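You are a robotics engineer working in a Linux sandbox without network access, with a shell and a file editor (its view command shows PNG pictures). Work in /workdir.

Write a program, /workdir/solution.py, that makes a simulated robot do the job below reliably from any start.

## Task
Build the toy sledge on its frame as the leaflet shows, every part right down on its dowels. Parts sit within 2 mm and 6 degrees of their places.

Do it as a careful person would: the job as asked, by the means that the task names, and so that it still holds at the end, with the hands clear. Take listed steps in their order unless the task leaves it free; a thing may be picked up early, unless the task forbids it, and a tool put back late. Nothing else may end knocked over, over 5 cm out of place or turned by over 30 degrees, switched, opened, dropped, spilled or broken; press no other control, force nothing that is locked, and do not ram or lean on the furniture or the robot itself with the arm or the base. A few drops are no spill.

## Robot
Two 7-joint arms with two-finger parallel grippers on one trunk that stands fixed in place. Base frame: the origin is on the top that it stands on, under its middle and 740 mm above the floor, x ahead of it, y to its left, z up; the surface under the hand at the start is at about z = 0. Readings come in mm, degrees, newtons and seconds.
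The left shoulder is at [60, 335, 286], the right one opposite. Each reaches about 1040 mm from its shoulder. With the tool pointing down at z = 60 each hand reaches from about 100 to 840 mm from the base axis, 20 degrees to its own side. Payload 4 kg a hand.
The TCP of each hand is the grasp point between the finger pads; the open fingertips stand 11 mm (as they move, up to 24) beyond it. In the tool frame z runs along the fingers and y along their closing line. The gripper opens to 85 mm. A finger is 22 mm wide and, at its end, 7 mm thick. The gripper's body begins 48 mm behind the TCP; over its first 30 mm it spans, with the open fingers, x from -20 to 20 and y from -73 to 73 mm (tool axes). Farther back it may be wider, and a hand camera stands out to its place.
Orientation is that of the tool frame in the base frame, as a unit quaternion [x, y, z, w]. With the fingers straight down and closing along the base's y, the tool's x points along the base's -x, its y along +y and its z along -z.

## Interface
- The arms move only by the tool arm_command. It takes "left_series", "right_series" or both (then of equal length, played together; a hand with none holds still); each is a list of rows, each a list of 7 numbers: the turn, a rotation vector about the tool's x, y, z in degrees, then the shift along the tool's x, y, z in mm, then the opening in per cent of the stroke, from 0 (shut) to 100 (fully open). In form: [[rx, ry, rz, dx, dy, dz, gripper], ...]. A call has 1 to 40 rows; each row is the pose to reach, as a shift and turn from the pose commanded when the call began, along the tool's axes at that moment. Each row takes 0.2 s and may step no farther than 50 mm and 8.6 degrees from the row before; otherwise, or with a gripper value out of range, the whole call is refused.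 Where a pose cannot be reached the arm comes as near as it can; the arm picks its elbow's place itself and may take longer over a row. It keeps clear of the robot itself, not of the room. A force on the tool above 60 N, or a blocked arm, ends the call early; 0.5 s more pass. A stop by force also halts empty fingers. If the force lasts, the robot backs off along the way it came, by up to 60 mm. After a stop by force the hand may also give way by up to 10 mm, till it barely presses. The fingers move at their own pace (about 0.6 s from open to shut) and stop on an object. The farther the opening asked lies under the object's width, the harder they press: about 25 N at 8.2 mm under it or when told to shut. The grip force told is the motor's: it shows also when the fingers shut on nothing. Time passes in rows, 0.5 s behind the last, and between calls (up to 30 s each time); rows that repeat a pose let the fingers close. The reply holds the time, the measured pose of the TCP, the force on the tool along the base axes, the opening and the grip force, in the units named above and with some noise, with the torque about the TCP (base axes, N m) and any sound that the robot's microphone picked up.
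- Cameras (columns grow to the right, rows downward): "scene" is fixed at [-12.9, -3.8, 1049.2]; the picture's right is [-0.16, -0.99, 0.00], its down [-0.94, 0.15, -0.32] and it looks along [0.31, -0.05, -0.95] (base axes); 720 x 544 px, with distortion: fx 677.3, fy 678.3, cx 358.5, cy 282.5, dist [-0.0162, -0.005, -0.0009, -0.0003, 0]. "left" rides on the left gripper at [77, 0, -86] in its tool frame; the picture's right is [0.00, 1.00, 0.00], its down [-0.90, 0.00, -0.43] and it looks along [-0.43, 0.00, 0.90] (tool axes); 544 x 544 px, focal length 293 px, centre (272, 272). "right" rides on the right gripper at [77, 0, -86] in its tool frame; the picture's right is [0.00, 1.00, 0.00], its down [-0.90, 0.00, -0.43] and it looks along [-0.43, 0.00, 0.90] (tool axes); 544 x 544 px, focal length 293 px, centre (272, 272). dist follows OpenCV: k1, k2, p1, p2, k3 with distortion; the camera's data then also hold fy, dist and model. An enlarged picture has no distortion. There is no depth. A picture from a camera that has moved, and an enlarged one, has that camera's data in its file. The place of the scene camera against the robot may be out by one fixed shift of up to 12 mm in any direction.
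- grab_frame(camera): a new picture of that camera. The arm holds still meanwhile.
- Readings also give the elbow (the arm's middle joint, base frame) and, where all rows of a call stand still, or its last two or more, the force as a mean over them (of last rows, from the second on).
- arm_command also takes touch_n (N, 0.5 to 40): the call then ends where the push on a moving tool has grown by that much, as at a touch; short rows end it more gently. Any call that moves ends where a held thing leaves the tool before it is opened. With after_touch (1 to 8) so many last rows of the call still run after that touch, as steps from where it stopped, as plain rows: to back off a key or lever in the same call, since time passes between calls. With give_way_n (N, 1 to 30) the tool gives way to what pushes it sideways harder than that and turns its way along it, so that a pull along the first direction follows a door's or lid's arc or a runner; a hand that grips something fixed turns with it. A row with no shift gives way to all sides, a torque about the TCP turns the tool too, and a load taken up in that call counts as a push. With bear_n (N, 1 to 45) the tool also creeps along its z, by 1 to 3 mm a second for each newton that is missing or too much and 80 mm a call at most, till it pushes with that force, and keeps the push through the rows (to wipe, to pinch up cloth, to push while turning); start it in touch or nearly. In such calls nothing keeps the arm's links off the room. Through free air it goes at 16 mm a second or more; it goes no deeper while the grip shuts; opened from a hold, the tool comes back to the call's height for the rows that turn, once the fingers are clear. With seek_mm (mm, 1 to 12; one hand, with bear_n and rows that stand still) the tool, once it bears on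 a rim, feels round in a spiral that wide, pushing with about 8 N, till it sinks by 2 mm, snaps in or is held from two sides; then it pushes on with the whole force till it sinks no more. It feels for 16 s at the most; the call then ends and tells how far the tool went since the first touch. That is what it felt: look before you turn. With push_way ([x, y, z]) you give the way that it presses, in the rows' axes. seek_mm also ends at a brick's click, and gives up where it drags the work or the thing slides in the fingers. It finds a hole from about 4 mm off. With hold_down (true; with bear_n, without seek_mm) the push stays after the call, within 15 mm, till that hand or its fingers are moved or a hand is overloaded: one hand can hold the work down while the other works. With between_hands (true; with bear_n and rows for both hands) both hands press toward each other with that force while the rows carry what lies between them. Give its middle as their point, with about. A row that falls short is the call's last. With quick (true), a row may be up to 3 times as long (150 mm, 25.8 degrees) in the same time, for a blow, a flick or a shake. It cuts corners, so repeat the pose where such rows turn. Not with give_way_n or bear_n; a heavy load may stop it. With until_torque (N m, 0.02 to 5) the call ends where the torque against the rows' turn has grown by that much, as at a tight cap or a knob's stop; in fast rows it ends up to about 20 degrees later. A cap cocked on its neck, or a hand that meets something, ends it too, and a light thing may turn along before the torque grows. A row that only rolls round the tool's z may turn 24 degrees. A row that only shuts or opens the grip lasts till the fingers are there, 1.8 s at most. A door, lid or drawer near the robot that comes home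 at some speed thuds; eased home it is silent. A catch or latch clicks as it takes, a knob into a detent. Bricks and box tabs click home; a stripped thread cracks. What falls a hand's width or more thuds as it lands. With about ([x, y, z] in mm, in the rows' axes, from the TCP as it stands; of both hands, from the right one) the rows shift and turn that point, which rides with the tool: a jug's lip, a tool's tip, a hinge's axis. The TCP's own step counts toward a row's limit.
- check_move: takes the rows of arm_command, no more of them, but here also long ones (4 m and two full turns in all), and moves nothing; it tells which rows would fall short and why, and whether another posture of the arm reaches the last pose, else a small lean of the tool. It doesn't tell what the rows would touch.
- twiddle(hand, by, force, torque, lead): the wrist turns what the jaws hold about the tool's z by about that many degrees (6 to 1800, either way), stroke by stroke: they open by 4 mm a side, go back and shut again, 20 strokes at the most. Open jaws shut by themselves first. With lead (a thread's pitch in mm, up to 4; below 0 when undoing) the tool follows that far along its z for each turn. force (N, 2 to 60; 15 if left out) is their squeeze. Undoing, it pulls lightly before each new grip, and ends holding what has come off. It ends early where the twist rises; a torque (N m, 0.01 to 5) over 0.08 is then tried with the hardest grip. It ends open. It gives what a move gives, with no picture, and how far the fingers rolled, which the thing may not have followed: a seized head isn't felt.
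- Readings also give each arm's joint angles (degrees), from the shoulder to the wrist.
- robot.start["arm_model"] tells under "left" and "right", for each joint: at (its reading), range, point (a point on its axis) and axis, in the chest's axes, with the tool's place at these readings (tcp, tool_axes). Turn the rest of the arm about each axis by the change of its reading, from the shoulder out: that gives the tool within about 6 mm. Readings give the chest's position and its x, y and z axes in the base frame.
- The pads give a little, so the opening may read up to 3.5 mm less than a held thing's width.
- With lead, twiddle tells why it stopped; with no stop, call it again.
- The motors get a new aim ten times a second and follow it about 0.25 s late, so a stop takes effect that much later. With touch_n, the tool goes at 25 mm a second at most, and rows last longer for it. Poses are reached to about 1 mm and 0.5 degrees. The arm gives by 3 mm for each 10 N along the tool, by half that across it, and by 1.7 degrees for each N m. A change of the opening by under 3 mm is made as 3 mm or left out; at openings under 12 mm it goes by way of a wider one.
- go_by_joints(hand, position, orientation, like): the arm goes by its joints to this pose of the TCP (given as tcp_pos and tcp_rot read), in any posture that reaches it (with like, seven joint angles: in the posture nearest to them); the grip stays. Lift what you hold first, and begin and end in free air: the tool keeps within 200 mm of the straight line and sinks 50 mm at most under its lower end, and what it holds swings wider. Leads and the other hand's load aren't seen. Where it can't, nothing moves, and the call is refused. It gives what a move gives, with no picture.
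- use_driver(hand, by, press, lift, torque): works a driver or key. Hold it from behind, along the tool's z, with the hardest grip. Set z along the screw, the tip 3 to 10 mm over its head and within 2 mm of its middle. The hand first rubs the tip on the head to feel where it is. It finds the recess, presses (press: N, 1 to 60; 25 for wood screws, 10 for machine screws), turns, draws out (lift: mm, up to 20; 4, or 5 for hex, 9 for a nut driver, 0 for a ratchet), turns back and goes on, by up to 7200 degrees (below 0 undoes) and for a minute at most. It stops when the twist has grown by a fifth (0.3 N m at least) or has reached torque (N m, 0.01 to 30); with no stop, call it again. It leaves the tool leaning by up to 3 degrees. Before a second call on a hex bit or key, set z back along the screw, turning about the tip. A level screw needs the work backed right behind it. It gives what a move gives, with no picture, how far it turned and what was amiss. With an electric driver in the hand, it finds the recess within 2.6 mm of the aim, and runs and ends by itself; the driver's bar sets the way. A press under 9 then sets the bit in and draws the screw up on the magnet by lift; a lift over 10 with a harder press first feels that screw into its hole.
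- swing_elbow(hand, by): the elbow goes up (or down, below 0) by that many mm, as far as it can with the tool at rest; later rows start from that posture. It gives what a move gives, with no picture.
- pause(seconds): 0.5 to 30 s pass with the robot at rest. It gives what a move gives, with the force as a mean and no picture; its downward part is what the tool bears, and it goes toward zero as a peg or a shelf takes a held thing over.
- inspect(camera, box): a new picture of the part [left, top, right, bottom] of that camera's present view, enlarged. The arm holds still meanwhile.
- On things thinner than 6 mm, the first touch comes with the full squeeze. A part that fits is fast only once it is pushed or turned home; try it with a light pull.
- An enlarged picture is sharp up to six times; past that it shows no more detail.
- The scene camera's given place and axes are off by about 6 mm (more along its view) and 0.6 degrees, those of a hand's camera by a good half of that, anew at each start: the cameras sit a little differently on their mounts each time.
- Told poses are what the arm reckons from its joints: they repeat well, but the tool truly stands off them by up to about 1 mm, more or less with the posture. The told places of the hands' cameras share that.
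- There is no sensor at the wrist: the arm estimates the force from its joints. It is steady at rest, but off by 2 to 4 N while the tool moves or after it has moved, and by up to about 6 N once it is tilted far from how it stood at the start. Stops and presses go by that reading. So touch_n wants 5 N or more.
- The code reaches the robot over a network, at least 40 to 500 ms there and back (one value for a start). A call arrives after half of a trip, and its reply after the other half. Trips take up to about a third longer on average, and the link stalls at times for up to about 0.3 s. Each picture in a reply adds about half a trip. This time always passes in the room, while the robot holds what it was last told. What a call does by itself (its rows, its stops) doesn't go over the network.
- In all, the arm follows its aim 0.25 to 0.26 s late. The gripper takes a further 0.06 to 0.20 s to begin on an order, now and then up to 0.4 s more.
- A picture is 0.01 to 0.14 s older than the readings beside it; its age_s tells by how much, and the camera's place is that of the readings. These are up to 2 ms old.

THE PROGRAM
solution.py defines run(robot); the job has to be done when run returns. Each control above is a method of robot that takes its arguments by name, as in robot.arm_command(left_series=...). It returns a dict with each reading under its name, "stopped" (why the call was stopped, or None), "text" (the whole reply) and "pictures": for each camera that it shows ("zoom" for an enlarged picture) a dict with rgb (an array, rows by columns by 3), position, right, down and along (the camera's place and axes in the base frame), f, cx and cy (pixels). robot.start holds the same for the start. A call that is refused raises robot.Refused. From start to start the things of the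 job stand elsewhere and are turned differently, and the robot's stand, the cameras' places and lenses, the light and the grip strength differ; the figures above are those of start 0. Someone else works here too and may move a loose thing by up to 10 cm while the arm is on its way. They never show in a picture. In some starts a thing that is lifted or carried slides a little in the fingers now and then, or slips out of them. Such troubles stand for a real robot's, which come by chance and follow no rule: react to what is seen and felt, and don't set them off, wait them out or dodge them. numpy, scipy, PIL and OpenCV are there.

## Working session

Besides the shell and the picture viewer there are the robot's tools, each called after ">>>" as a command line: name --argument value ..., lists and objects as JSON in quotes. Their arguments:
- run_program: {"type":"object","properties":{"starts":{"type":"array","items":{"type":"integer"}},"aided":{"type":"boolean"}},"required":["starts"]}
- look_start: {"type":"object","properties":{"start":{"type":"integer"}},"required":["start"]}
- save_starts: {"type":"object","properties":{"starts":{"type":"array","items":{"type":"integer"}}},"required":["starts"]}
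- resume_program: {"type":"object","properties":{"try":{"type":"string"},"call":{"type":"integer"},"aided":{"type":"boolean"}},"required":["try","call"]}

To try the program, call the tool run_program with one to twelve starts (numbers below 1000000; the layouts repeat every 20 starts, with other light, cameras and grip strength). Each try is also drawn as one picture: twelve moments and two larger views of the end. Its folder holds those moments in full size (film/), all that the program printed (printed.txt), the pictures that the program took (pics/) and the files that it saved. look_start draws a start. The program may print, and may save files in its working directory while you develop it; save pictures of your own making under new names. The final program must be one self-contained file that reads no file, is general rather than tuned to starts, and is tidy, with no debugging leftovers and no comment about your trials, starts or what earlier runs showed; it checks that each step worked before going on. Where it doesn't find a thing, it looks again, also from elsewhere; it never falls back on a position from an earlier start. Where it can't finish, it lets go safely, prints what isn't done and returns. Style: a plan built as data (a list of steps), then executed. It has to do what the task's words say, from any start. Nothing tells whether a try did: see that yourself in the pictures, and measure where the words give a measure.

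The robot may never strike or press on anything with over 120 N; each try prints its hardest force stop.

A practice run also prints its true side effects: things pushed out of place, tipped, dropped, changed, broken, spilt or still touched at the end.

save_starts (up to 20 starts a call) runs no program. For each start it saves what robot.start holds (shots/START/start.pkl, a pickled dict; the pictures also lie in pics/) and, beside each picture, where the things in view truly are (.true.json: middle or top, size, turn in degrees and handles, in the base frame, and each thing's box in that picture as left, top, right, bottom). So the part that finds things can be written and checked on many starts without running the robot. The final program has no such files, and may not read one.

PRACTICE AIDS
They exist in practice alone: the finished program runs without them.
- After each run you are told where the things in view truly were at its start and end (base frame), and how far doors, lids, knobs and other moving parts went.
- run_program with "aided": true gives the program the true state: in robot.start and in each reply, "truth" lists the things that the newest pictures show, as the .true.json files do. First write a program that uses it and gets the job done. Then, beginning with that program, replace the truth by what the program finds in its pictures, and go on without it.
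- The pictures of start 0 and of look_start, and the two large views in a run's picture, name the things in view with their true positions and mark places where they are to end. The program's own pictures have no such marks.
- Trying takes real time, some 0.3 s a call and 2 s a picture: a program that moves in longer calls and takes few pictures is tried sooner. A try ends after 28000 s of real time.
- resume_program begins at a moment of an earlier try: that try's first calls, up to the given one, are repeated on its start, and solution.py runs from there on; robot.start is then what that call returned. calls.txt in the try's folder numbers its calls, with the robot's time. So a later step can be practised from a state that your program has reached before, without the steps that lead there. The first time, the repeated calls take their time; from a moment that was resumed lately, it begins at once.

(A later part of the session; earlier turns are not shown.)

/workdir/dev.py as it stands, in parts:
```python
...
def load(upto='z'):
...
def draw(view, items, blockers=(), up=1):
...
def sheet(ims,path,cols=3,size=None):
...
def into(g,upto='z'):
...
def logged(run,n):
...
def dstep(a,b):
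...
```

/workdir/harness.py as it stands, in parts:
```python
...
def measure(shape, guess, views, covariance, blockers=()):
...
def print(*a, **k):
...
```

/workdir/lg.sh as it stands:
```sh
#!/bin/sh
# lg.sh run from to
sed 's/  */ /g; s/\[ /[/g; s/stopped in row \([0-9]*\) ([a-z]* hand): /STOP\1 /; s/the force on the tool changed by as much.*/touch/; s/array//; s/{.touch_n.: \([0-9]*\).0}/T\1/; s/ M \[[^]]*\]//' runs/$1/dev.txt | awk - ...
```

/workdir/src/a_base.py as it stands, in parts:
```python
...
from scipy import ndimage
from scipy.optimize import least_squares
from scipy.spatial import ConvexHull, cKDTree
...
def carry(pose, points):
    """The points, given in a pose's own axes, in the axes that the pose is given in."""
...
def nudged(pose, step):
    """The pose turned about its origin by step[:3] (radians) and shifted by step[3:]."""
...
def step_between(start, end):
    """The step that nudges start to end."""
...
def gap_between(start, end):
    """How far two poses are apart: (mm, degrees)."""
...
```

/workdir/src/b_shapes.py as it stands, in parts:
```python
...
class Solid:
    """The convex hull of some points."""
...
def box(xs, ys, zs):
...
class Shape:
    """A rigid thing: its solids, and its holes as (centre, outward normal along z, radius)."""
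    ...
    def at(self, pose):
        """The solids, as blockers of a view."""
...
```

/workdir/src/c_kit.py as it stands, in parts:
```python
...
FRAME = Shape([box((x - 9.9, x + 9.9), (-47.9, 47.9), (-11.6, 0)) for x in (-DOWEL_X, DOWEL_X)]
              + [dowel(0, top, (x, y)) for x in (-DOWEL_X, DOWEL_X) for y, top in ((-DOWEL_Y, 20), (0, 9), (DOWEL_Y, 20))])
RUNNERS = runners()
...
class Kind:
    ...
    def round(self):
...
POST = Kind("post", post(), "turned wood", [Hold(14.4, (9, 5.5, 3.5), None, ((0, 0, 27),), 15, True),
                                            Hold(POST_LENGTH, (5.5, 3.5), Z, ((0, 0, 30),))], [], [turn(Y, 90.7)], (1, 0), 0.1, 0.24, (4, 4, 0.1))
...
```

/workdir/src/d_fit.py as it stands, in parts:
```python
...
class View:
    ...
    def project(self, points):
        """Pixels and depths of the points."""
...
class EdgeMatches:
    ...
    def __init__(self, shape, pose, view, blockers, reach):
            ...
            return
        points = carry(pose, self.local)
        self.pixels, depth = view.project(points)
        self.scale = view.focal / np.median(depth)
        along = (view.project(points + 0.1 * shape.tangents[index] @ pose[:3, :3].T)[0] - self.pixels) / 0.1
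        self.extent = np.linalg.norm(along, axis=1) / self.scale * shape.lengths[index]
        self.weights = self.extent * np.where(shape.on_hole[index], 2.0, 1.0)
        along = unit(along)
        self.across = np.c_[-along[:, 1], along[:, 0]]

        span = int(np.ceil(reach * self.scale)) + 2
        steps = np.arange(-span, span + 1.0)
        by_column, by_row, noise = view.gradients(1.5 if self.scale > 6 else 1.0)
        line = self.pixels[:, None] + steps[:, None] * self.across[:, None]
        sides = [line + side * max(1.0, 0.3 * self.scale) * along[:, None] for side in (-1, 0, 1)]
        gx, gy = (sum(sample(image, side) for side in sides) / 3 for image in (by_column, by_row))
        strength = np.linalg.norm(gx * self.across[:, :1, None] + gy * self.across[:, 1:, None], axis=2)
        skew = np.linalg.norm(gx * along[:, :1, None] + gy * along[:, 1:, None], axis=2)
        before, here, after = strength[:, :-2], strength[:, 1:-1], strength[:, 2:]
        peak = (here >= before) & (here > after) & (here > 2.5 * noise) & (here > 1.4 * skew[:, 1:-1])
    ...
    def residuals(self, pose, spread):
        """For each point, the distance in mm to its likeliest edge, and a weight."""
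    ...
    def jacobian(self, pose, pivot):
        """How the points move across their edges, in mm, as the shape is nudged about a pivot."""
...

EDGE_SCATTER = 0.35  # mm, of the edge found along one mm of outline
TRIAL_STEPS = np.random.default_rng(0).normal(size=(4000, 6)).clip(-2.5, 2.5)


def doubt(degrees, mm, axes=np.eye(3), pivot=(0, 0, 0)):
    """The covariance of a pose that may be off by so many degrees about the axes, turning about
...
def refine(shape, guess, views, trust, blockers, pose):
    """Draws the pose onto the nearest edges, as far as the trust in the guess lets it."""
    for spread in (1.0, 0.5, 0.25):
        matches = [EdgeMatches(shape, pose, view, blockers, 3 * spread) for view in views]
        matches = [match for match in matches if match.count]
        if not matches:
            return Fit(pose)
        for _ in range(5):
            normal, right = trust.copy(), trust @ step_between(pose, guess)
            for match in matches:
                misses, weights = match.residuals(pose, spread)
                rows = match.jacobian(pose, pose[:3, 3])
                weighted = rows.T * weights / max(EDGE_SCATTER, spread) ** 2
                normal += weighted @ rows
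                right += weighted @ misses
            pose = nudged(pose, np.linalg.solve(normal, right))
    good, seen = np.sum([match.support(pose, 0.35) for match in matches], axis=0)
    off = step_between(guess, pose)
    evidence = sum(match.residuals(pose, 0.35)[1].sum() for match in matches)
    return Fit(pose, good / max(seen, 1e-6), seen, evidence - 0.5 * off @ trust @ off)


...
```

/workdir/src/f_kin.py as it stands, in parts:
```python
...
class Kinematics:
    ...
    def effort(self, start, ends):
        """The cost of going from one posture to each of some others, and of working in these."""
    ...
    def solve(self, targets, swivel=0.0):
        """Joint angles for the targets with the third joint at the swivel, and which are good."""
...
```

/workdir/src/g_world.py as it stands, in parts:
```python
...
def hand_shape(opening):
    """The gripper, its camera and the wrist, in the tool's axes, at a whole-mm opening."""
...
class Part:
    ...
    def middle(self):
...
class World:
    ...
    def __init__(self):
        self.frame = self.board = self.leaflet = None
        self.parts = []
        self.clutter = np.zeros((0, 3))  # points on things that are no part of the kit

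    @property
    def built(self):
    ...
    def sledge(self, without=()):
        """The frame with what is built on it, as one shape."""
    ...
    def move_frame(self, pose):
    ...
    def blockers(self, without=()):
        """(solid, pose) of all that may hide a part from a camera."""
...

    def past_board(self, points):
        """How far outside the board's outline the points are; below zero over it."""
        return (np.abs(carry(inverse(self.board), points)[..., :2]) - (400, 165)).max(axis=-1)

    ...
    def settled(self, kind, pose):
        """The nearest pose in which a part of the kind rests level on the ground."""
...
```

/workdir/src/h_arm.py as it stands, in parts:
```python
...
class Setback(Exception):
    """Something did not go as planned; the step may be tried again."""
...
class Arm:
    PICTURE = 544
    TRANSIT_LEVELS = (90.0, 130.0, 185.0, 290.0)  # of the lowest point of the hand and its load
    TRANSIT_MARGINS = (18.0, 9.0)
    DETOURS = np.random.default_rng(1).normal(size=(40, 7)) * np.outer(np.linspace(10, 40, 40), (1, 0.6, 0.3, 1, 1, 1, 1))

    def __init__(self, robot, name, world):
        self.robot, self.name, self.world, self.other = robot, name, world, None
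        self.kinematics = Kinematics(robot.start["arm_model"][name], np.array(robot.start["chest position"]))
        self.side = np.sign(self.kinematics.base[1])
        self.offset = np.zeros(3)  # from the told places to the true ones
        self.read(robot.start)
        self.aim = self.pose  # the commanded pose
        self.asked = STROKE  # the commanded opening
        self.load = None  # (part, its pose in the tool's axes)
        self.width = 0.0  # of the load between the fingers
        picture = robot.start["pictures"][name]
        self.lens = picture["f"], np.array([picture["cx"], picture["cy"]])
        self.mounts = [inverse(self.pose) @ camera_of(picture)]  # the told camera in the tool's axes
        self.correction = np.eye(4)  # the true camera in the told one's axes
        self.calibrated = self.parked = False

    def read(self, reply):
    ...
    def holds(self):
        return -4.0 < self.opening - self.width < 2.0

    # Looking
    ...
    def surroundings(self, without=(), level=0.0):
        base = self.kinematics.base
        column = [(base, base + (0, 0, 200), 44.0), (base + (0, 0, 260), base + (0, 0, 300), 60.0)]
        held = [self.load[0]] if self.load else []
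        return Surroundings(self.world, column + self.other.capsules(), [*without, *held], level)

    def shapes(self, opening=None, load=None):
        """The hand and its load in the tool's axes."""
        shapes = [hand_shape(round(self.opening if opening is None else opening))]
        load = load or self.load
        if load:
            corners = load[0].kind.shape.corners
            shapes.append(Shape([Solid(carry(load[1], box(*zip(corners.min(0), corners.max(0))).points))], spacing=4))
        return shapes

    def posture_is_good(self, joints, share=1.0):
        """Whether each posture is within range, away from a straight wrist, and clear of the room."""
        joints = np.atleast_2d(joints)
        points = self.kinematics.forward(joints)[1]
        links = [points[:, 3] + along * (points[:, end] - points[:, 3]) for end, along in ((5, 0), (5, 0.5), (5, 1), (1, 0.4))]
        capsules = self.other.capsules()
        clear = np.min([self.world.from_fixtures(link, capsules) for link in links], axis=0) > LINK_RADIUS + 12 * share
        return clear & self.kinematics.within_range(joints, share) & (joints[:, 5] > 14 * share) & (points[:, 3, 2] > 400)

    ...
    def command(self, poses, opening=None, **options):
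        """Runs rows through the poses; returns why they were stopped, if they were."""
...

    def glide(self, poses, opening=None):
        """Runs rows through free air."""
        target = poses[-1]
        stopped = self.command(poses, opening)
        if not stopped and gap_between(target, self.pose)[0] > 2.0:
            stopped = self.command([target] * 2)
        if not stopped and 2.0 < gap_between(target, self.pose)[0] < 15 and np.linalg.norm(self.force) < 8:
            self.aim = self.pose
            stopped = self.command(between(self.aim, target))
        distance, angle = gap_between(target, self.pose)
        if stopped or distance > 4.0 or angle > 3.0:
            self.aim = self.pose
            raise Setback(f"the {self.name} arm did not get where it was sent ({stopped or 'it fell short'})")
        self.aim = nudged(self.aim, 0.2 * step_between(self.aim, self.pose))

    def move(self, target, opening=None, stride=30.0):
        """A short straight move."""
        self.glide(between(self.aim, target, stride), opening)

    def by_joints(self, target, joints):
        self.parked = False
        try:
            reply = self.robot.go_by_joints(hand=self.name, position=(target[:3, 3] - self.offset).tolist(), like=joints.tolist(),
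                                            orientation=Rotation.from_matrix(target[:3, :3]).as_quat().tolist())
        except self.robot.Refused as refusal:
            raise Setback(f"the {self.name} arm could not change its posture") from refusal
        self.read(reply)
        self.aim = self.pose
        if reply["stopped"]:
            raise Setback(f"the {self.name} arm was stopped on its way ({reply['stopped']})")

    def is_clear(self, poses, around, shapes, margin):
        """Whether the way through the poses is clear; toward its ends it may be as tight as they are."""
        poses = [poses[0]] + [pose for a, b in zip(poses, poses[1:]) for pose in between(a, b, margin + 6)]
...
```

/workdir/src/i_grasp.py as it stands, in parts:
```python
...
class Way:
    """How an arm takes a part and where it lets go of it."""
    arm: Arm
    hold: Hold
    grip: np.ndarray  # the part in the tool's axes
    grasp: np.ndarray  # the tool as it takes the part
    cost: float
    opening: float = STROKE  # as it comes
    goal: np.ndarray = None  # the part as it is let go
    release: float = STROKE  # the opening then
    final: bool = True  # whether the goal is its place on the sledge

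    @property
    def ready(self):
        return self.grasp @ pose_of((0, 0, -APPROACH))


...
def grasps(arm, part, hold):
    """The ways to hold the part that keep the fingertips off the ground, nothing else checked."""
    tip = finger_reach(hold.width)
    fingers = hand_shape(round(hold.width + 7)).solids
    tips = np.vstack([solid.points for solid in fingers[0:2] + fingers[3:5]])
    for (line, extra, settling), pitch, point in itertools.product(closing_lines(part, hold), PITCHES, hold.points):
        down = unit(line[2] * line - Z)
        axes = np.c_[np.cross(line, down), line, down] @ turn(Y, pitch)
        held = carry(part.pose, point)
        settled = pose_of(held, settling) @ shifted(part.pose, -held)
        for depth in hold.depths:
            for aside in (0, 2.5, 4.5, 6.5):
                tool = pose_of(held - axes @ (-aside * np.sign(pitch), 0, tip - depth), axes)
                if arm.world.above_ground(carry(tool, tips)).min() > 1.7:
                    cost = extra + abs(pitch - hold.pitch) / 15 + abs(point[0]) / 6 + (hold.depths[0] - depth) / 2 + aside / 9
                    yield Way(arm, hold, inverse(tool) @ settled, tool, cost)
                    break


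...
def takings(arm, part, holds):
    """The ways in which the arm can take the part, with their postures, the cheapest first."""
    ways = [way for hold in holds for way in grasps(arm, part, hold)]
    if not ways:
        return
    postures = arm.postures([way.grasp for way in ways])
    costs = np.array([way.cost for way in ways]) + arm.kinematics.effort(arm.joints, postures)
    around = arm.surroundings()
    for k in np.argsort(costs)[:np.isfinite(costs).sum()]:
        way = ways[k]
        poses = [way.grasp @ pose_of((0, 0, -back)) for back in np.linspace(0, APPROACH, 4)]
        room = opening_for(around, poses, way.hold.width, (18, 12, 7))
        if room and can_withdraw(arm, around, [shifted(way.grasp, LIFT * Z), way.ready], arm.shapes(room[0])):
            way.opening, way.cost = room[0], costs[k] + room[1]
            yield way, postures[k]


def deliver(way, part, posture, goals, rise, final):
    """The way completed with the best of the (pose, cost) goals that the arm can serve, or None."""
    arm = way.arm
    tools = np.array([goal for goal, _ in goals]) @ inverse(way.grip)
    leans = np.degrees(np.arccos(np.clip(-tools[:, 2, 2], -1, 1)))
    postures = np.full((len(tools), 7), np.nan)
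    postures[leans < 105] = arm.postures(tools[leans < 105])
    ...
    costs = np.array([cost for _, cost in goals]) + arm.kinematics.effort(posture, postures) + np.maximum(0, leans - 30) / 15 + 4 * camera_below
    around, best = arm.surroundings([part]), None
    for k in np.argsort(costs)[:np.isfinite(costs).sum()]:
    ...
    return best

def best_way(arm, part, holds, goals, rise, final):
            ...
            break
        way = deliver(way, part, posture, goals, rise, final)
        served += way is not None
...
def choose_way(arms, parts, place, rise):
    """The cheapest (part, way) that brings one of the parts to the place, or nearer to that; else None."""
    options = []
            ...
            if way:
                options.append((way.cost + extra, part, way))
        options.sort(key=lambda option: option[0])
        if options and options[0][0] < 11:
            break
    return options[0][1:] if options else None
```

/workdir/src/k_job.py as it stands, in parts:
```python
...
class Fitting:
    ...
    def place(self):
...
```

```bash
cd /workdir; ./lg.sh 010_start5 610 690 190
```

```text
 610.4 c245 arm l 2 [468.1 430.2 87.2] F [1.2 0.8 1.3] w 33.2 0.1 
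 610.4 c246 look 70 l f=683
 610.4 c246 likeliest back rest [69, 70] 0.46 (([467.8, 430.2, 29.4]), 0)
 610.4 c246 measure r51 [69, 70] q=0.98 seen=617 merit=615 [0.15 0.14 3.04 0.55 0.36 0.55]
 610.4 c246 measure r51 [69, 70] q=0.98 seen=617 merit=616 [0.04 0.01 -0.01 0.19 -0.07 -0.17]
 610.4 c246 measure r51 [69, 70] q=0.97 seen=617 merit=615 [0.09 0.1 0.01 -0.03 0.02 0.51]
 610.4 c246 TAKE back rest
 615.8 c247 arm l 1 [468.7 430.4 72.2] F [-0.1 1.6 1. ] w 33.2 0.0 
 618.1 c248 arm l 8 T8 [468.1 430. 36.6] F [0.8 0.9 0.9] w 33.2 0.0 
 619.4 c249 arm l 1 [468. 430. 36.7] F [1. 1. 1.4] w 15.2 20.6 
 620.5 c250 arm l 2 [468.2 430.4 48.6] F [0. 1.8 0.9] w 15.2 20.9 
 626.2 c251 arm l 23 [414.7 132.6 171. ] F [0.5 0.4 0.2] w 14.8 20.2 
 626.2 c251 LINE_UP back rest
 626.2 c252 look 71 l f=605
 626.2 c252 measure r51 [71] q=0.96 seen=264 merit=226 [-0.52 -0.23 0.31 0.29 -0.27 0.28]
 626.2 c252 measure r51 [71] q=0.96 seen=264 merit=226 [-0.54 -0.27 0.32 0.32 -0.28 0.32]
 626.2 c252 measure r99 [71] q=0.92 seen=1389 merit=1238 [-0.04 -0.27 0.08 0.41 0.25 0.33]
 631.8 c253 arm l 2 [414.2 133.6 159.4] F [0.8 2.1 1.1] w 14.8 20.7 
 631.8 c254 look 72 l f=603
 631.8 c254 measure r51 [72] q=0.98 seen=265 merit=235 [-0.02 -0.14 -0.02 0.09 0.05 0.04]
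 631.8 c254 measure r51 [72] q=0.98 seen=265 merit=235 [-0.02 -0.16 -0.02 0.1 0.05 0.05]
 631.8 c254 measure r99 [72] q=0.93 seen=1270 merit=1179 [0.02 0.05 -0. 0.03 0.1 -0.03]
 636.4 c255 arm l 1 [414.3 133.6 159.2] F [1.2 1.9 1.1] w 14.8 21.3 
 636.4 c255 PUSH_HOME back rest
 638.5 c256 arm l 9 T8 [415. 133.1 153.7] F [1.9 0.5 0.4] w 14.8 21.1 STOP7 touch
 638.5 c256 push_home -> 9.797742791366119
 639.6 c257 arm l 2 [415. 132.6 158.2] F [1.9 1.4 -0.3] w 14.8 20.8 
 639.6 c257 LINE_UP back rest
 639.6 c258 look 73 l f=605
 639.6 c258 measure r51 [73] q=0.96 seen=265 merit=231 [0.05 -0.03 -0.04 0.04 0.06 0.01]
 639.6 c258 measure r51 [73] q=0.96 seen=265 merit=231 [0.05 -0.04 -0.05 0.04 0.07 0.01]
 639.6 c258 measure r99 [73] q=0.92 seen=1262 merit=1146 [0.01 0.01 -0.04 0.1 0.08 0.14]
 645.0 c259 arm l 1 [414.7 133.8 159.1] F [2.5 1.1 -0.3] w 14.8 20.1 
 645.0 c260 look 74 l f=603
 645.0 c260 measure r51 [74] q=0.97 seen=265 merit=236 [-0.02 0.03 -0.01 0.02 -0.05 -0. ]
 645.0 c260 measure r51 [74] q=0.97 seen=265 merit=236 [-0.02 0.03 -0.01 0.02 -0.05 -0. ]
 645.0 c260 measure r99 [74] q=0.91 seen=1274 merit=1180 [0.03 -0.03 -0.01 -0.13 -0.35 -0.07]
 649.7 c261 arm l 1 [414.6 133.7 159. ] F [2.4 0.9 -0.3] w 14.8 21.0 
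 649.7 c261 PUSH_HOME back rest
 652.1 c262 arm l 9 T8 [415.1 131.9 148.2] F [0.9 0.3 2.1] w 14.8 20.7 STOP9 touch
 653.5 c263 arm l 3 [415.3 132.5 146.5] F [1.5 -0.7 5.1] w 14.8 21.0 
 653.5 c263 push_home -> 2.490208102924953
 655.0 c264 arm l 4 [415.3 132.2 159.3] F [3.1 0.7 0.3] w 14.8 21.0 
 655.0 c264 LINE_UP back rest
 655.0 c265 look 75 l f=608
 655.0 c265 measure r51 [75] q=0.92 seen=278 merit=227 [-0.13 4.79 0.02 -0.17 0.06 0.86]
 655.0 c265 measure r51 [75] q=0.92 seen=279 merit=235 [-0.14 4.94 0.02 -0.18 0.06 0.89]
 655.0 c265 measure r99 [75] q=0.91 seen=1260 merit=1137 [-0.03 0.1 -0.03 -0.03 0.19 0.06]
 660.7 c266 arm l 1 [413.6 133.3 158.3] F [1.2 1.4 0.5] w 14.8 20.8 
 660.7 c267 look 76 l f=632
 660.7 c267 measure r51 [76] q=0.93 seen=277 merit=239 [0.01 0.17 -0.01 -0.01 -0.05 0.05]
 660.7 c267 measure r51 [76] q=0.93 seen=277 merit=241 [0.01 0.17 -0.01 -0.01 -0.05 0.06]
 660.7 c267 measure r99 [76] q=0.88 seen=1211 merit=1187 [0.04 0.03 0. -0.14 -0.06 -0.09]
 666.0 c268 arm l 1 [413.1 133.3 158.3] F [0.9 1.5 0.5] w 14.8 20.8 
 666.0 c269 look 77 l f=632
 666.0 c269 measure r51 [77] q=0.92 seen=277 merit=234 [-0. -0.03 -0. 0.04 0.04 0. ]
 666.0 c269 measure r51 [77] q=0.92 seen=277 merit=234 [0. -0.03 -0.01 0.04 0.04 0.01]
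 666.0 c269 measure r99 [77] q=0.87 seen=1193 merit=1139 [0.01 -0.01 -0. 0.13 -0.05 -0.26]
 670.7 c270 arm l 1 [413.1 133.2 158. ] F [0.8 1.5 0.6] w 14.8 20.4 
 670.7 c270 PUSH_HOME back rest
 672.6 c271 arm l 9 T8 [413.5 132.3 152.4] F [0.9 1.5 2.8] w 14.8 21.2 STOP6 touch
 672.6 c271 push_home -> 9.669809769817306
 673.7 c272 arm l 2 [413.5 132.7 157.9] F [1.1 1.9 -0.1] w 14.8 20.8 
 673.7 c272 LINE_UP back rest
 673.7 c273 look 78 l f=634
 673.7 c273 measure r51 [78] q=0.91 seen=277 merit=234 [0.01 -0.01 -0. -0.01 -0.05 -0. ]
 673.7 c273 measure r51 [78] q=0.91 seen=277 merit=234 [0.01 -0.01 -0. -0.01 -0.05 -0. ]
 673.7 c273 measure r99 [78] q=0.86 seen=1191 merit=1115 [0.1 0.01 -0.04 -0.06 0.05 0.26]
 678.6 c274 arm l 1 [413.4 132.6 157.7] F [1.2 1.8 0.1] w 14.8 21.2 
 678.6 c274 PUSH_HOME back rest
 680.7 c275 arm l 9 T8 [413.3 132.7 152.4] F [0.7 1.1 -0.7] w 14.8 21.3 STOP7 touch
 680.7 c275 push_home -> 9.311415479166726
 681.8 c276 arm l 2 [413.6 132.8 158.5] F [0.3 1. -0.7] w 14.8 20.7 
 681.8 c276 PRINT back rest: it does not go onto its dowels
 681.8 c276 RECOVER
 681.8 c276 recover SETBACK still holding
 681.8 c276 PRINT Stopped: still holding. Not done: fit a back rest at (-56.0, 0); fit a knob at (56.0, 36.0); fit a knob at (56.0, -36.0); take the hands clear
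 681.8 c276 PRINT sim 682 s, real 1277 s, 78 pictures
```

```bash
cd /workdir; for r in 010_start5 010_start4; do grep -A3 " CHECK" runs/$r/dev.txt | grep measure | sed 's/  */ /g' | cut -c1-120; done; grep -B1 -A4 "likeliest" runs/010_start5/dev.txt | grep -A3 "likeliest post \[.., ..\]" | sed 's/  */ /g'| cut -c1-130 | tail -22; nproc
```

```text
 202.7 c73 measure r83 [25] q=0.94 seen=297 merit=272 [-0.06 0.05 -0.13 -0.09 0.01 0.3 ]
 202.7 c73 measure r85 [25] q=0.99 seen=394 merit=381 [ 0.27 -0.03 0. -0.2 -0.29 0.88]
 249.3 c92 measure r85 [30] q=0.96 seen=571 merit=570 [ 0.01 0.05 0.08 0.04 0.18 -0.03]
 249.3 c92 measure r85 [30] q=0.95 seen=378 merit=293 [ 0.17 0.35 -0.04 0.33 0.44 0.25]
 322.4 c116 measure r95 [35] q=0.95 seen=712 merit=692 [-0.16 0.17 0.09 -0.6 0.09 -0.78]
 322.4 c116 measure r85 [35] q=0.99 seen=329 merit=266 [ 0. 0.26 -0.16 0.53 -0.01 0.57]
 370.7 c137 measure r95 [40] q=0.74 seen=964 merit=839 [-0.06 -0.22 -0.13 -0.03 0.08 -0.27]
 370.7 c137 measure r31 [40] q=0.87 seen=115 merit=91 [ 0.61 0.79 -0. 0.35 0.26 2.57]
 422.6 c161 measure r99 [46] q=0.85 seen=624 merit=599 [ 0.07 0.01 0. -0.42 0.28 0.37]
 422.6 c161 measure r31 [46] q=0.84 seen=116 merit=92 [ 0.49 0.07 -0. -0.19 0.02 1.85]
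 465.2 c180 measure r99 [51] q=0.66 seen=1514 merit=1181 [ 0.01 0.06 0.05 0.22 0.26 -0.18]
 465.2 c180 measure r31 [51] q=0.77 seen=117 merit=87 [-0.13 -0.14 0. -0.11 -0.13 2.27]
 508.1 c199 measure r99 [56] q=0.88 seen=1375 merit=1248 [-0.03 0. -0.21 -0.27 -0.29 0.08]
 508.1 c199 measure r31 [56] q=0.95 seen=175 merit=155 [-0.18 -0.12 0.01 0.16 0.16 0.12]
 550.5 c218 measure r99 [61] q=0.73 seen=1164 merit=895 [-0.04 0.07 0.03 0.22 -0.03 -0.5 ]
 550.5 c218 measure r70 [61] q=0.98 seen=304 merit=204 [ 0.09 0.17 -0.09 0.21 0.47 0.91]
 589.9 c237 measure r99 [66] q=0.77 seen=1189 merit=915 [ 0.04 0.03 -0.02 -0.01 -0.1 -0.13]
 589.9 c237 measure r70 [66] q=0.98 seen=301 merit=222 [-0.34 -0.05 0.03 -0.15 0.12 -0.17]
 173.8 c62 measure r83 [20] q=0.91 seen=295 merit=276 [ 0.16 0.01 0.01 -0.49 -0.87 -0.06]
 173.8 c62 measure r85 [20] q=0.99 seen=393 merit=377 [-0.32 -0.22 -0.06 -0.11 -0.47 0.9 ]
 219.7 c81 measure r85 [25] q=0.89 seen=562 merit=560 [-0.05 0.17 0.15 0.12 -0.05 -0.48]
 219.7 c81 measure r85 [25] q=0.97 seen=375 merit=286 [-0.32 -0.14 0.06 -0.18 0.05 0.34]
 149.8 c45 measure r31 [15, 16] q=0.95 seen=188 merit=123 [0.1 0. 0. 0.03 0.03 0.45]
 149.8 c45 APPROACH white slat
--
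 342.5 c122 likeliest post [36, 37] 0.37 (array([ 305.6, -222.4, 39. ]), 0)
 342.5 c122 measure r31 [36, 37] q=0.95 seen=243 merit=219 [ 0.02 0.06 0. 0.05 -0.01 1.15]
 342.5 c122 measure r31 [36, 37] q=0.95 seen=243 merit=219 [ 0.02 0.06 0. -0.35 -0.41 1.15]
 342.5 c122 measure r31 [36, 37] q=0.96 seen=243 merit=217 [ 0.02 0.05 0. 0. -0.02 0.9 ]
--
 383.9 c141 likeliest post [41, 42] 0.28 (array([ 169.3, -104.8, 30. ]), 0)
 383.9 c141 measure r31 [41, 42] q=0.91 seen=240 merit=187 [-0.02 0.07 0. -0.77 0.46 0.55]
 383.9 c141 measure r31 [41, 42] q=0.91 seen=240 merit=188 [ 0.02 -0.01 0. 0.07 0.08 0.02]
 383.9 c141 measure r31 [41, 42] q=0.91 seen=240 merit=188 [-0.01 0.05 0.04 0. -0.02 0.41]
--
 434.1 c165 likeliest post [47, 48] 0.34 (array([ 258.8, -295.2, 39. ]), 0)
 434.1 c165 measure r31 [47, 48] q=0.96 seen=241 merit=210 [ 0.04 0.12 0. 0.05 -0.44 0.79]
 434.1 c165 measure r31 [47, 48] q=0.96 seen=241 merit=210 [0.04 0.12 0. 0.85 0.36 0.79]
 434.1 c165 measure r31 [47, 48] q=0.96 seen=241 merit=209 [ 0.04 0.09 0.04 -0.03 -0.01 0.61]
--
 477.2 c184 likeliest post [52, 53] 0.41 (array([ 201.8, -342.3, 30. ]), 0)
 477.2 c184 measure r31 [52, 53] q=0.94 seen=350 merit=271 [-0.08 -0.11 0. 0.86 -0.11 0.3 ]
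 477.2 c184 measure r31 [52, 53] q=0.94 seen=350 merit=271 [-0.18 -0.13 0. 0.46 -0.56 -0.15]
 477.2 c184 measure r31 [52, 53] q=0.94 seen=350 merit=269 [-0.05 -0.03 0.16 0.02 -0.03 0.31]
2
```

View /workdir/start0/pics/000_scene.png

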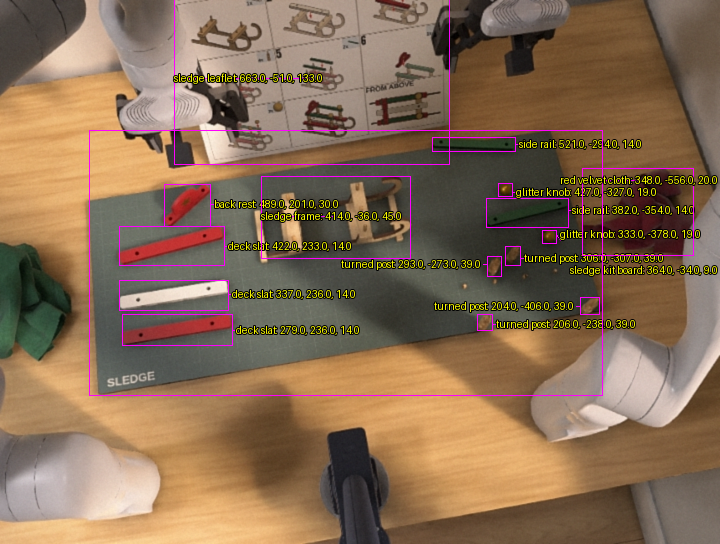

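```bash
cd /workdir; cat > t17.py <<'E'
import dev,sys; dev.into(globals())
run=sys.argv[1]; ims=[]
for n in map(int,sys.argv[2:]):
    v=logged(run,n); w=v.world; p=w.built[-1]
    p=[q for q in w.built if q.kind is POST]
    p=min(p,key=lambda q:np.linalg.norm(q.middle[:2]-v.tool[:2,3]))
    f=measure(w.sledge([p]),w.frame,[v],doubt((0.15,0.15,1),(1.5,1.5,.5)),RUNNERS.at(w.frame)+p.kind.shape.at(p.pose)); w.move_frame(f.pose)
    up=4
    a=draw(v,[(p.kind.shape,p.pose)],[],up); raw=cv2.resize(v.rgb[:,:,::-1],None,fx=up,fy=up,interpolation=cv2.INTER_CUBIC)
    c=(v.project(p.middle)[0]*up).astype(int); h=260
    c=np.clip(c,h,a.shape[0]-h)
    ims+= [x[c[1]-h:c[1]+h,c[0]-h:c[0]+h] for x in (raw,a)]
    print(n,p.middle,[(t['centre'],t['size']) for t in v.d['truth'] if 'post' in t['name'] and np.linalg.norm(np.array(t['centre'])[:2]-p.middle[:2])<12])
sheet(ims,'tmp/v.png',4 if len(ims)>2 else 2,size=400)
E
python3 t17.py 010_start5 40 46 51 56
```

```text
40 [449.96 132.18  94.7 ] [([450.0, 133.0, 96.0], [15.0, 15.0, 60.0])]
46 [379.4  132.77  94.68] [([379.0, 133.0, 96.0], [15.0, 15.0, 60.0])]
51 [450.94  20.3   94.92] [([450.0, 21.0, 96.0], [15.0, 15.0, 60.0])]
56 [450.14  19.71  96.2 ] [([449.0, 21.0, 96.0], [15.0, 15.0, 60.0])]
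```

View /workdir/tmp/v.png

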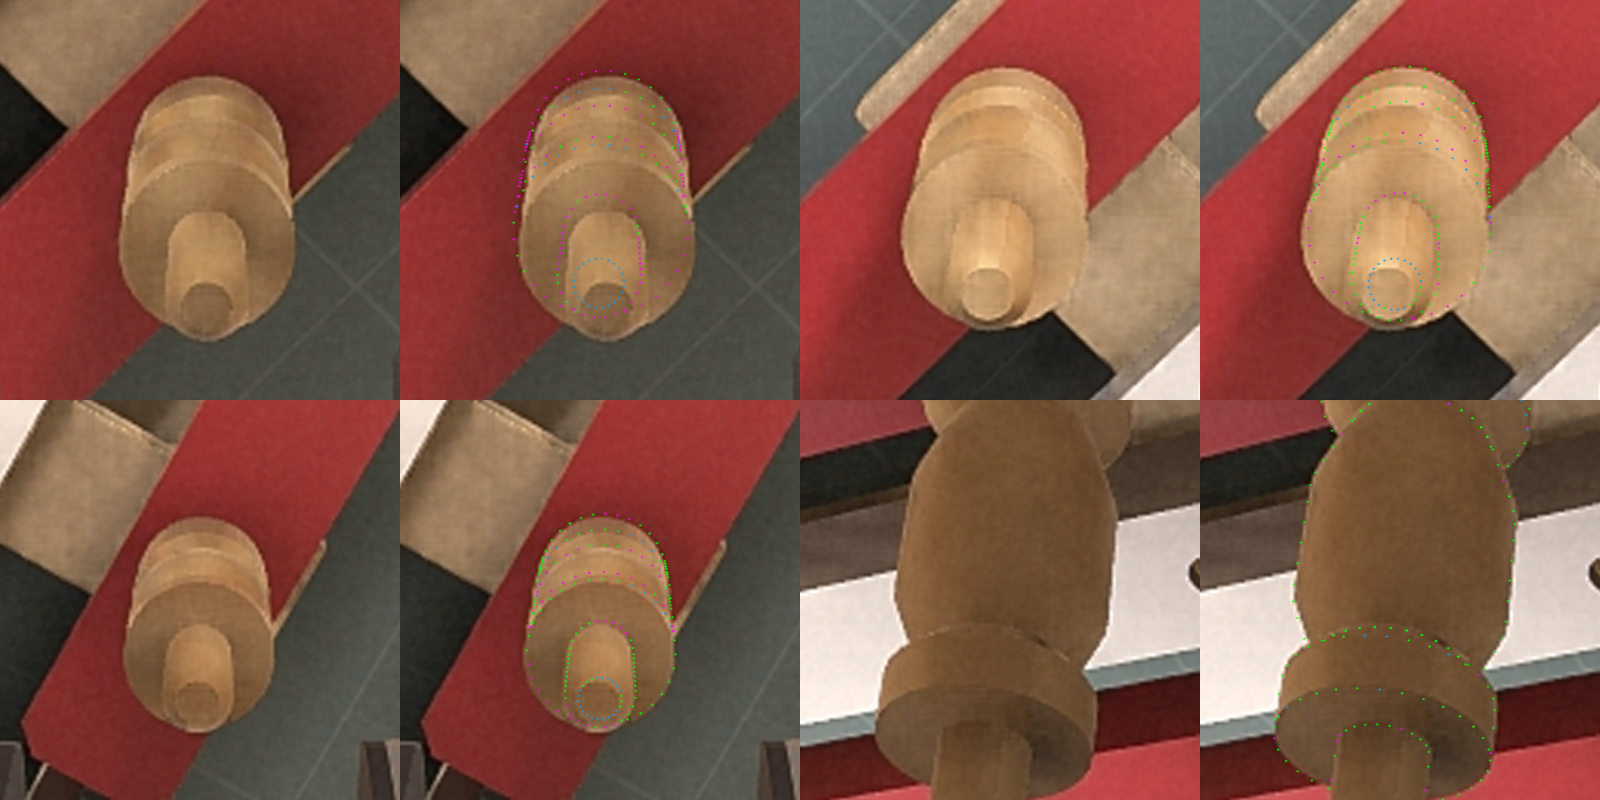

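```bash
cd /workdir; cp -r src tmp/src_v1; python3 - <<'E'
import re
def sub(path, old, new, count=1):
    s=open(path).read(); assert s.count(old)>=1, (path, old); open(path,'w').write(s.replace(old,new) if count==0 else s.replace(old,new,count))
# --- outline swell as a nuisance unknown
sub('src/d_fit.py', """        self.across = np.c_[-along[:, 1], along[:, 0]]
""", """        self.across = np.c_[-along[:, 1], along[:, 0]]
        outside = view.project(points + 0.1 * (shape.normals + shape.other_normals)[index] @ pose[:3, :3].T)[0]
        self.outward = np.sign(((outside - self.pixels) * self.across).sum(axis=1)) * (self.outline & ~shape.on_hole[index])
""")
sub('src/d_fit.py', """            normal, right = trust.copy(), trust @ step_between(pose, guess)
            for match in matches:
                misses, weights = match.residuals(pose, spread)
                rows = match.jacobian(pose, pose[:3, 3])
""", """            normal, right = block_diag(trust, SWELL ** -2), np.r_[trust @ step_between(pose, guess), 0]
            for match in matches:
                misses, weights = match.residuals(pose, spread)
                rows = np.c_[match.jacobian(pose, pose[:3, 3]), match.outward]
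""")
sub('src/d_fit.py', "pose = nudged(pose, np.linalg.solve(normal, right))", "pose = nudged(pose, np.linalg.solve(normal, right)[:6])")
sub('src/d_fit.py', """EDGE_SCATTER = 0.35  # mm, of the edge found along one mm of outline
""", """EDGE_SCATTER = 0.35  # mm, of the edge found along one mm of outline
SWELL = 0.15  # mm by which a whole outline may look wider or narrower than it is
""")
sub('src/a_base.py', "from scipy.optimize", "from scipy.linalg import block_diag\nfrom scipy.optimize")
E
cat > t18.py <<'E'
import dev,sys; dev.into(globals())
run='010_start5'
for ns in ([36,37],[41,42],[47,48],[52,53]):
    vs=[logged(run,n) for n in ns]; w=vs[1].world
    p=min([q for q in w.loose if q.kind is POST],key=lambda q:np.linalg.norm(q.middle[:2]-vs[1].tool[:2,3]))
    g=w.settled(POST,p.pose)
    f=measure(POST.shape,g,vs,doubt(POST.leans,2.5,g[:3,:3],g[:3,:3]@POST.shape.centre),w.blockers([p]))
    print(ns,dstep(g,f.pose),'%.2f'%f.quality,f.pose[:3,3])
for n in (40,46,51,56,38,39,43,44):
    v=logged(run,n); w=v.world; p=v.held or min([q for q in w.built if q.kind is POST],key=lambda q:np.linalg.norm(q.middle[:2]-v.tool[:2,3]))
    f=measure(w.sledge([p]),w.frame,[v],doubt((0.15,0.15,1),(1.5,1.5,.5)),RUNNERS.at(w.frame)+p.kind.shape.at(p.pose)); w.move_frame(f.pose)
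    g=measure(POST.shape,p.pose,[v],doubt((1,1,.3),(.3,.3,3)),w.blockers([p]))
    print(n,w.frame[:3,3],'%.2f'%f.quality,dstep(p.pose,g.pose),'%.2f'%g.quality)
E
python3 t18.py
```

```text
[36, 37] [ 0.02  0.06  0.   -0.35 -0.41  1.15] 0.95 [ 305.65 -222.41   10.15]
[41, 42] [-0.02  0.07  0.    0.04  0.06  0.54] 0.91 [ 168.5  -104.35    0.54]
[47, 48] [0.02 0.11 0.   0.86 0.34 0.75] 0.96 [ 258.86 -295.66    9.75]
[52, 53] [-0.08 -0.13  0.    0.51 -0.51  0.32] 0.93 [ 202.71 -342.41    0.32]
40 [414.44  75.68  55.79] 0.71 [ 0.61  0.7  -0.    0.37  0.25  2.75] 0.87
46 [415.3   76.11  55.39] 0.88 [ 0.66  0.43 -0.   -0.34  0.04  2.42] 0.84
51 [414.97  76.62  56.11] 0.65 [-0.16 -0.18  0.   -0.13 -0.16  2.65] 0.77
56 [414.6   76.02  57.01] 0.86 [-0.05  0.    0.    0.09 -0.17 -0.14] 0.91
38 [414.23  75.64  55.94] 0.68 [-0.01  0.29 -0.   -0.4  -0.25 -0.32] 0.91
39 [414.43  75.56  55.95] 0.72 [ 0.1  -0.   -0.    0.05  0.04 -0.27] 0.84
43 [415.34  75.53  55.24] 0.76 [ 0.17  0.26 -0.   -0.01  0.29 -0.97] 0.87
44 [415.07  75.68  55.2 ] 0.81 [ 0.11  0.09 -0.   -0.05  0.01 -0.13] 0.84
```

```bash
cd /workdir; cat > t19.py <<'E'
import dev,sys; dev.into(globals())
v=logged(sys.argv[1],int(sys.argv[2])); w=v.world
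p=v.held or min([q for q in w.built if q.kind is POST],key=lambda q:np.linalg.norm(q.middle[:2]-v.tool[:2,3]))
bl=RUNNERS.at(w.frame)+p.kind.shape.at(p.pose)
f=measure(w.sledge([p]),w.frame,[v],doubt((0.15,0.15,1),(1.5,1.5,.5)),bl); w.move_frame(f.pose)
cv2.imwrite('tmp/v.png',draw(v,[(w.sledge([p]),w.frame)],bl,2))
for q in w.built: 
    g=measure(q.kind.shape,q.pose,[v],doubt((.1,.1,1),(1,1,.05)),w.blockers([q])); print(q.kind.name,q.place[:3,3],dstep(q.pose,g.pose),'%.2f'%g.quality)
g=measure(FRAME,w.frame,[v],doubt((.1,.1,1),(1,1,2)),[b for q in w.built for b in q.kind.shape.at(q.pose)]+bl); print(dstep(w.frame,g.pose),g.quality,g.seen)
E
python3 t19.py 010_start5 40
```

```text
white slat [0.  0.  4.5] [-0.08  0.13 -0.06 -0.19 -0.3   0.05] 0.94
red slat [ -0.  -36.    4.5] [-0.05  0.14  0.02  0.21 -0.1   0.03] 0.81
red slat [ 0.  36.   4.5] [ 0.02 -0.04 -0.06  0.01  0.37  0.01] 0.83
post [-56.  36.   9.] [ 0.03  0.04 -0.03  1.31 -0.68  0.  ] 0.75
[ 0.06  0.03  0.1  -0.    0.02  0.34] 0.8211581997450113 151.20597999119096
```

View /workdir/tmp/v.png

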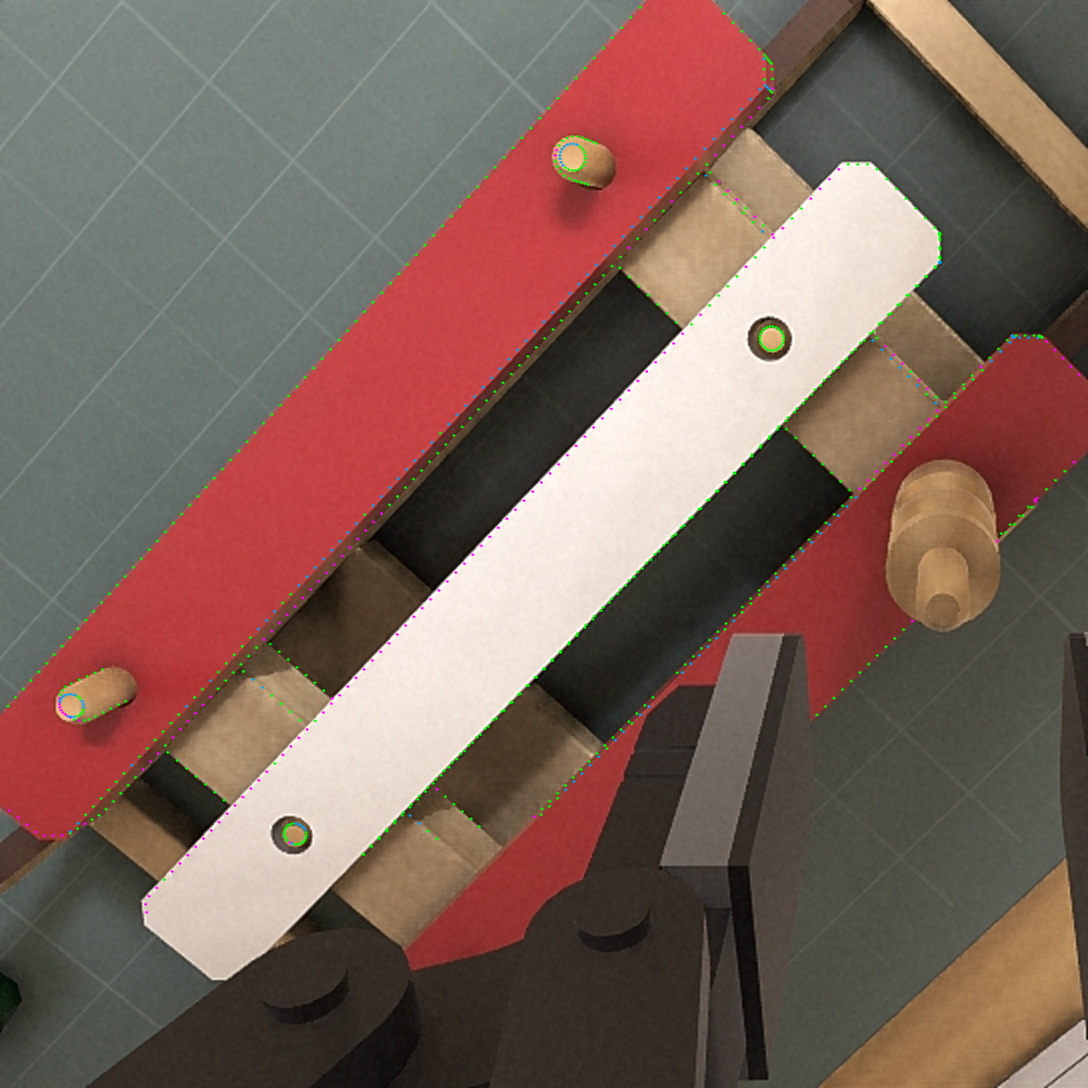

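```bash
cd /workdir; cat > ed.py <<'E'
def sub(path, old, new, count=1):
    path='/workdir/'+path
    s=open(path).read(); assert s.count(old)>=1, (path, old); open(path,'w').write(s.replace(old,new) if count==0 else s.replace(old,new,count))
def between(path, start, end, new):
    path='/workdir/'+path
    s=open(path).read(); i=s.index(start); j=s.index(end,i) if end else len(s); open(path,'w').write(s[:i]+new+s[j:])
E
python3 - <<'E'
from ed import *
A='src/h_arm.py'
sub(A,"""        self.load = None  # (part, its pose in the tool's axes)
        self.width = 0.0  # of the load between the fingers
""","""        self.load = None  # the Way in which it holds a part
""")
sub(A,"""        return -4.0 < self.opening - self.width < 2.0
""","""        return self.load is not None and -4.0 < self.opening - self.load.hold.width < 2.0

    @property
    def held(self):
        \"\"\"The pose of the part in the fingers.\"\"\"
        return self.pose @ self.load.grip
""")
sub(A,"held = [self.load[0]] if self.load else []","held = [self.load.part] if self.load else []")
between(A,"    def shapes(self, opening=None, load=None):","    def posture_is_good",'''    def shapes(self, opening=None):
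        """The hand and its load in the tool's axes."""
        shapes = [hand_shape(round(self.opening if opening is None else opening))]
        if self.load:
            corners = self.load.part.kind.shape.corners
            shapes.append(Shape([Solid(carry(self.load.grip, box(*zip(corners.min(0), corners.max(0))).points))], spacing=4))
        return shapes

''')
between(A,"    def glide(self","    def by_joints",'''    def glide(self, poses, opening=None):
        """Runs rows through free air. The next rows count from where the tool then truly is, so
        that each move makes good what the one before it missed."""
        target = poses[-1]
        stopped = self.command(poses, opening)
        if not stopped and gap_between(target, self.pose)[0] > 3.0:
            stopped = self.command([target] * 2)
        if not stopped and 3.0 < gap_between(target, self.pose)[0] < 15 and np.linalg.norm(self.force) < 8:
            self.aim = self.pose
            stopped = self.command(between(self.aim, target))
        self.aim = self.pose
        if stopped or np.greater(gap_between(target, self.pose), (4.0, 3.0)).any():
            raise Setback(f"the {self.name} arm did not get where it was sent ({stopped or 'it fell short'})")

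    def move(self, target, opening=None, stride=30.0):
        """A short straight move."""
        self.glide(between(self.aim, target, stride), opening)

    def feel_to(self, target, stride=2.0):
        """Goes straight toward the target till it meets something; returns how far short it ends.
        The force reading wavers on the move, so a touch counts only if it comes twice in one place."""
        for count in range(4):
            before = self.pose
            stopped = self.command(between(self.aim, target, stride), touch_n=self.TOUCH)
            left = gap_between(target, self.pose)[0]
            if not stopped or left < 2.5 or count and gap_between(before, self.pose)[0] < 1.5 or self.load and not self.holds():
                break
        return left

    def grip(self, opening):
        self.command([self.aim], opening)

''')
sub(A,"    PICTURE = 544\n","    PICTURE = 544\n    TOUCH = 8.0  # N\n")

G='src/i_grasp.py'
sub(G,"""    arm: Arm
    hold: Hold
""","""    arm: Arm
    part: Part
    hold: Hold
""")
sub(G,"yield Way(arm, hold, inverse","yield Way(arm, part, hold, inverse")
sub(G,"""def deliver(way, part, posture, goals, rise, final):""","""def deliver(way, posture, goals, rise, final):""")
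sub(G,"around, best = arm.surroundings([part]), None","around, best = arm.surroundings([way.part]), None")
sub(G,"way = deliver(way, part, posture,","way = deliver(way, posture,")
sub(G,'''"""The cheapest (part, way) that brings''','''"""The cheapest way that brings''')
sub(G,"""                options.append((way.cost + extra, part, way))
        options.sort(key=lambda option: option[0])
        if options and options[0][0] < 11:
            break
    return options[0][1:] if options else None""","""                options.append(replace(way, cost=way.cost + extra))
        if any(way.cost < 11 for way in options):
            break
    return min(options, key=lambda way: way.cost, default=None)""")
sub(G,"""    costs = np.array([way.cost for way in ways]) + arm.kinematics.effort(arm.joints, postures)
    around = arm.surroundings()
""","""    costs = np.array([way.cost + 8 * arm.world.failures_near(way.grasp) for way in ways]) + arm.kinematics.effort(arm.joints, postures)
    around = arm.surroundings()
""")
W='src/g_world.py'
sub(W,"""  # points on things that are no part of the kit
""","""  # points on things that are no part of the kit
        self.failures = []  # tool poses from which a part was not taken or not fitted
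""")
sub(W,'''    def past_board(self''','''    def failures_near(self, tool):
        return sum(np.linalg.norm(tool[:3, 3] - failure[:3, 3]) < 12 and gap_between(tool, failure)[1] < 25 for failure in self.failures)

    def past_board(self''')
E
```

```text
(no output)
```

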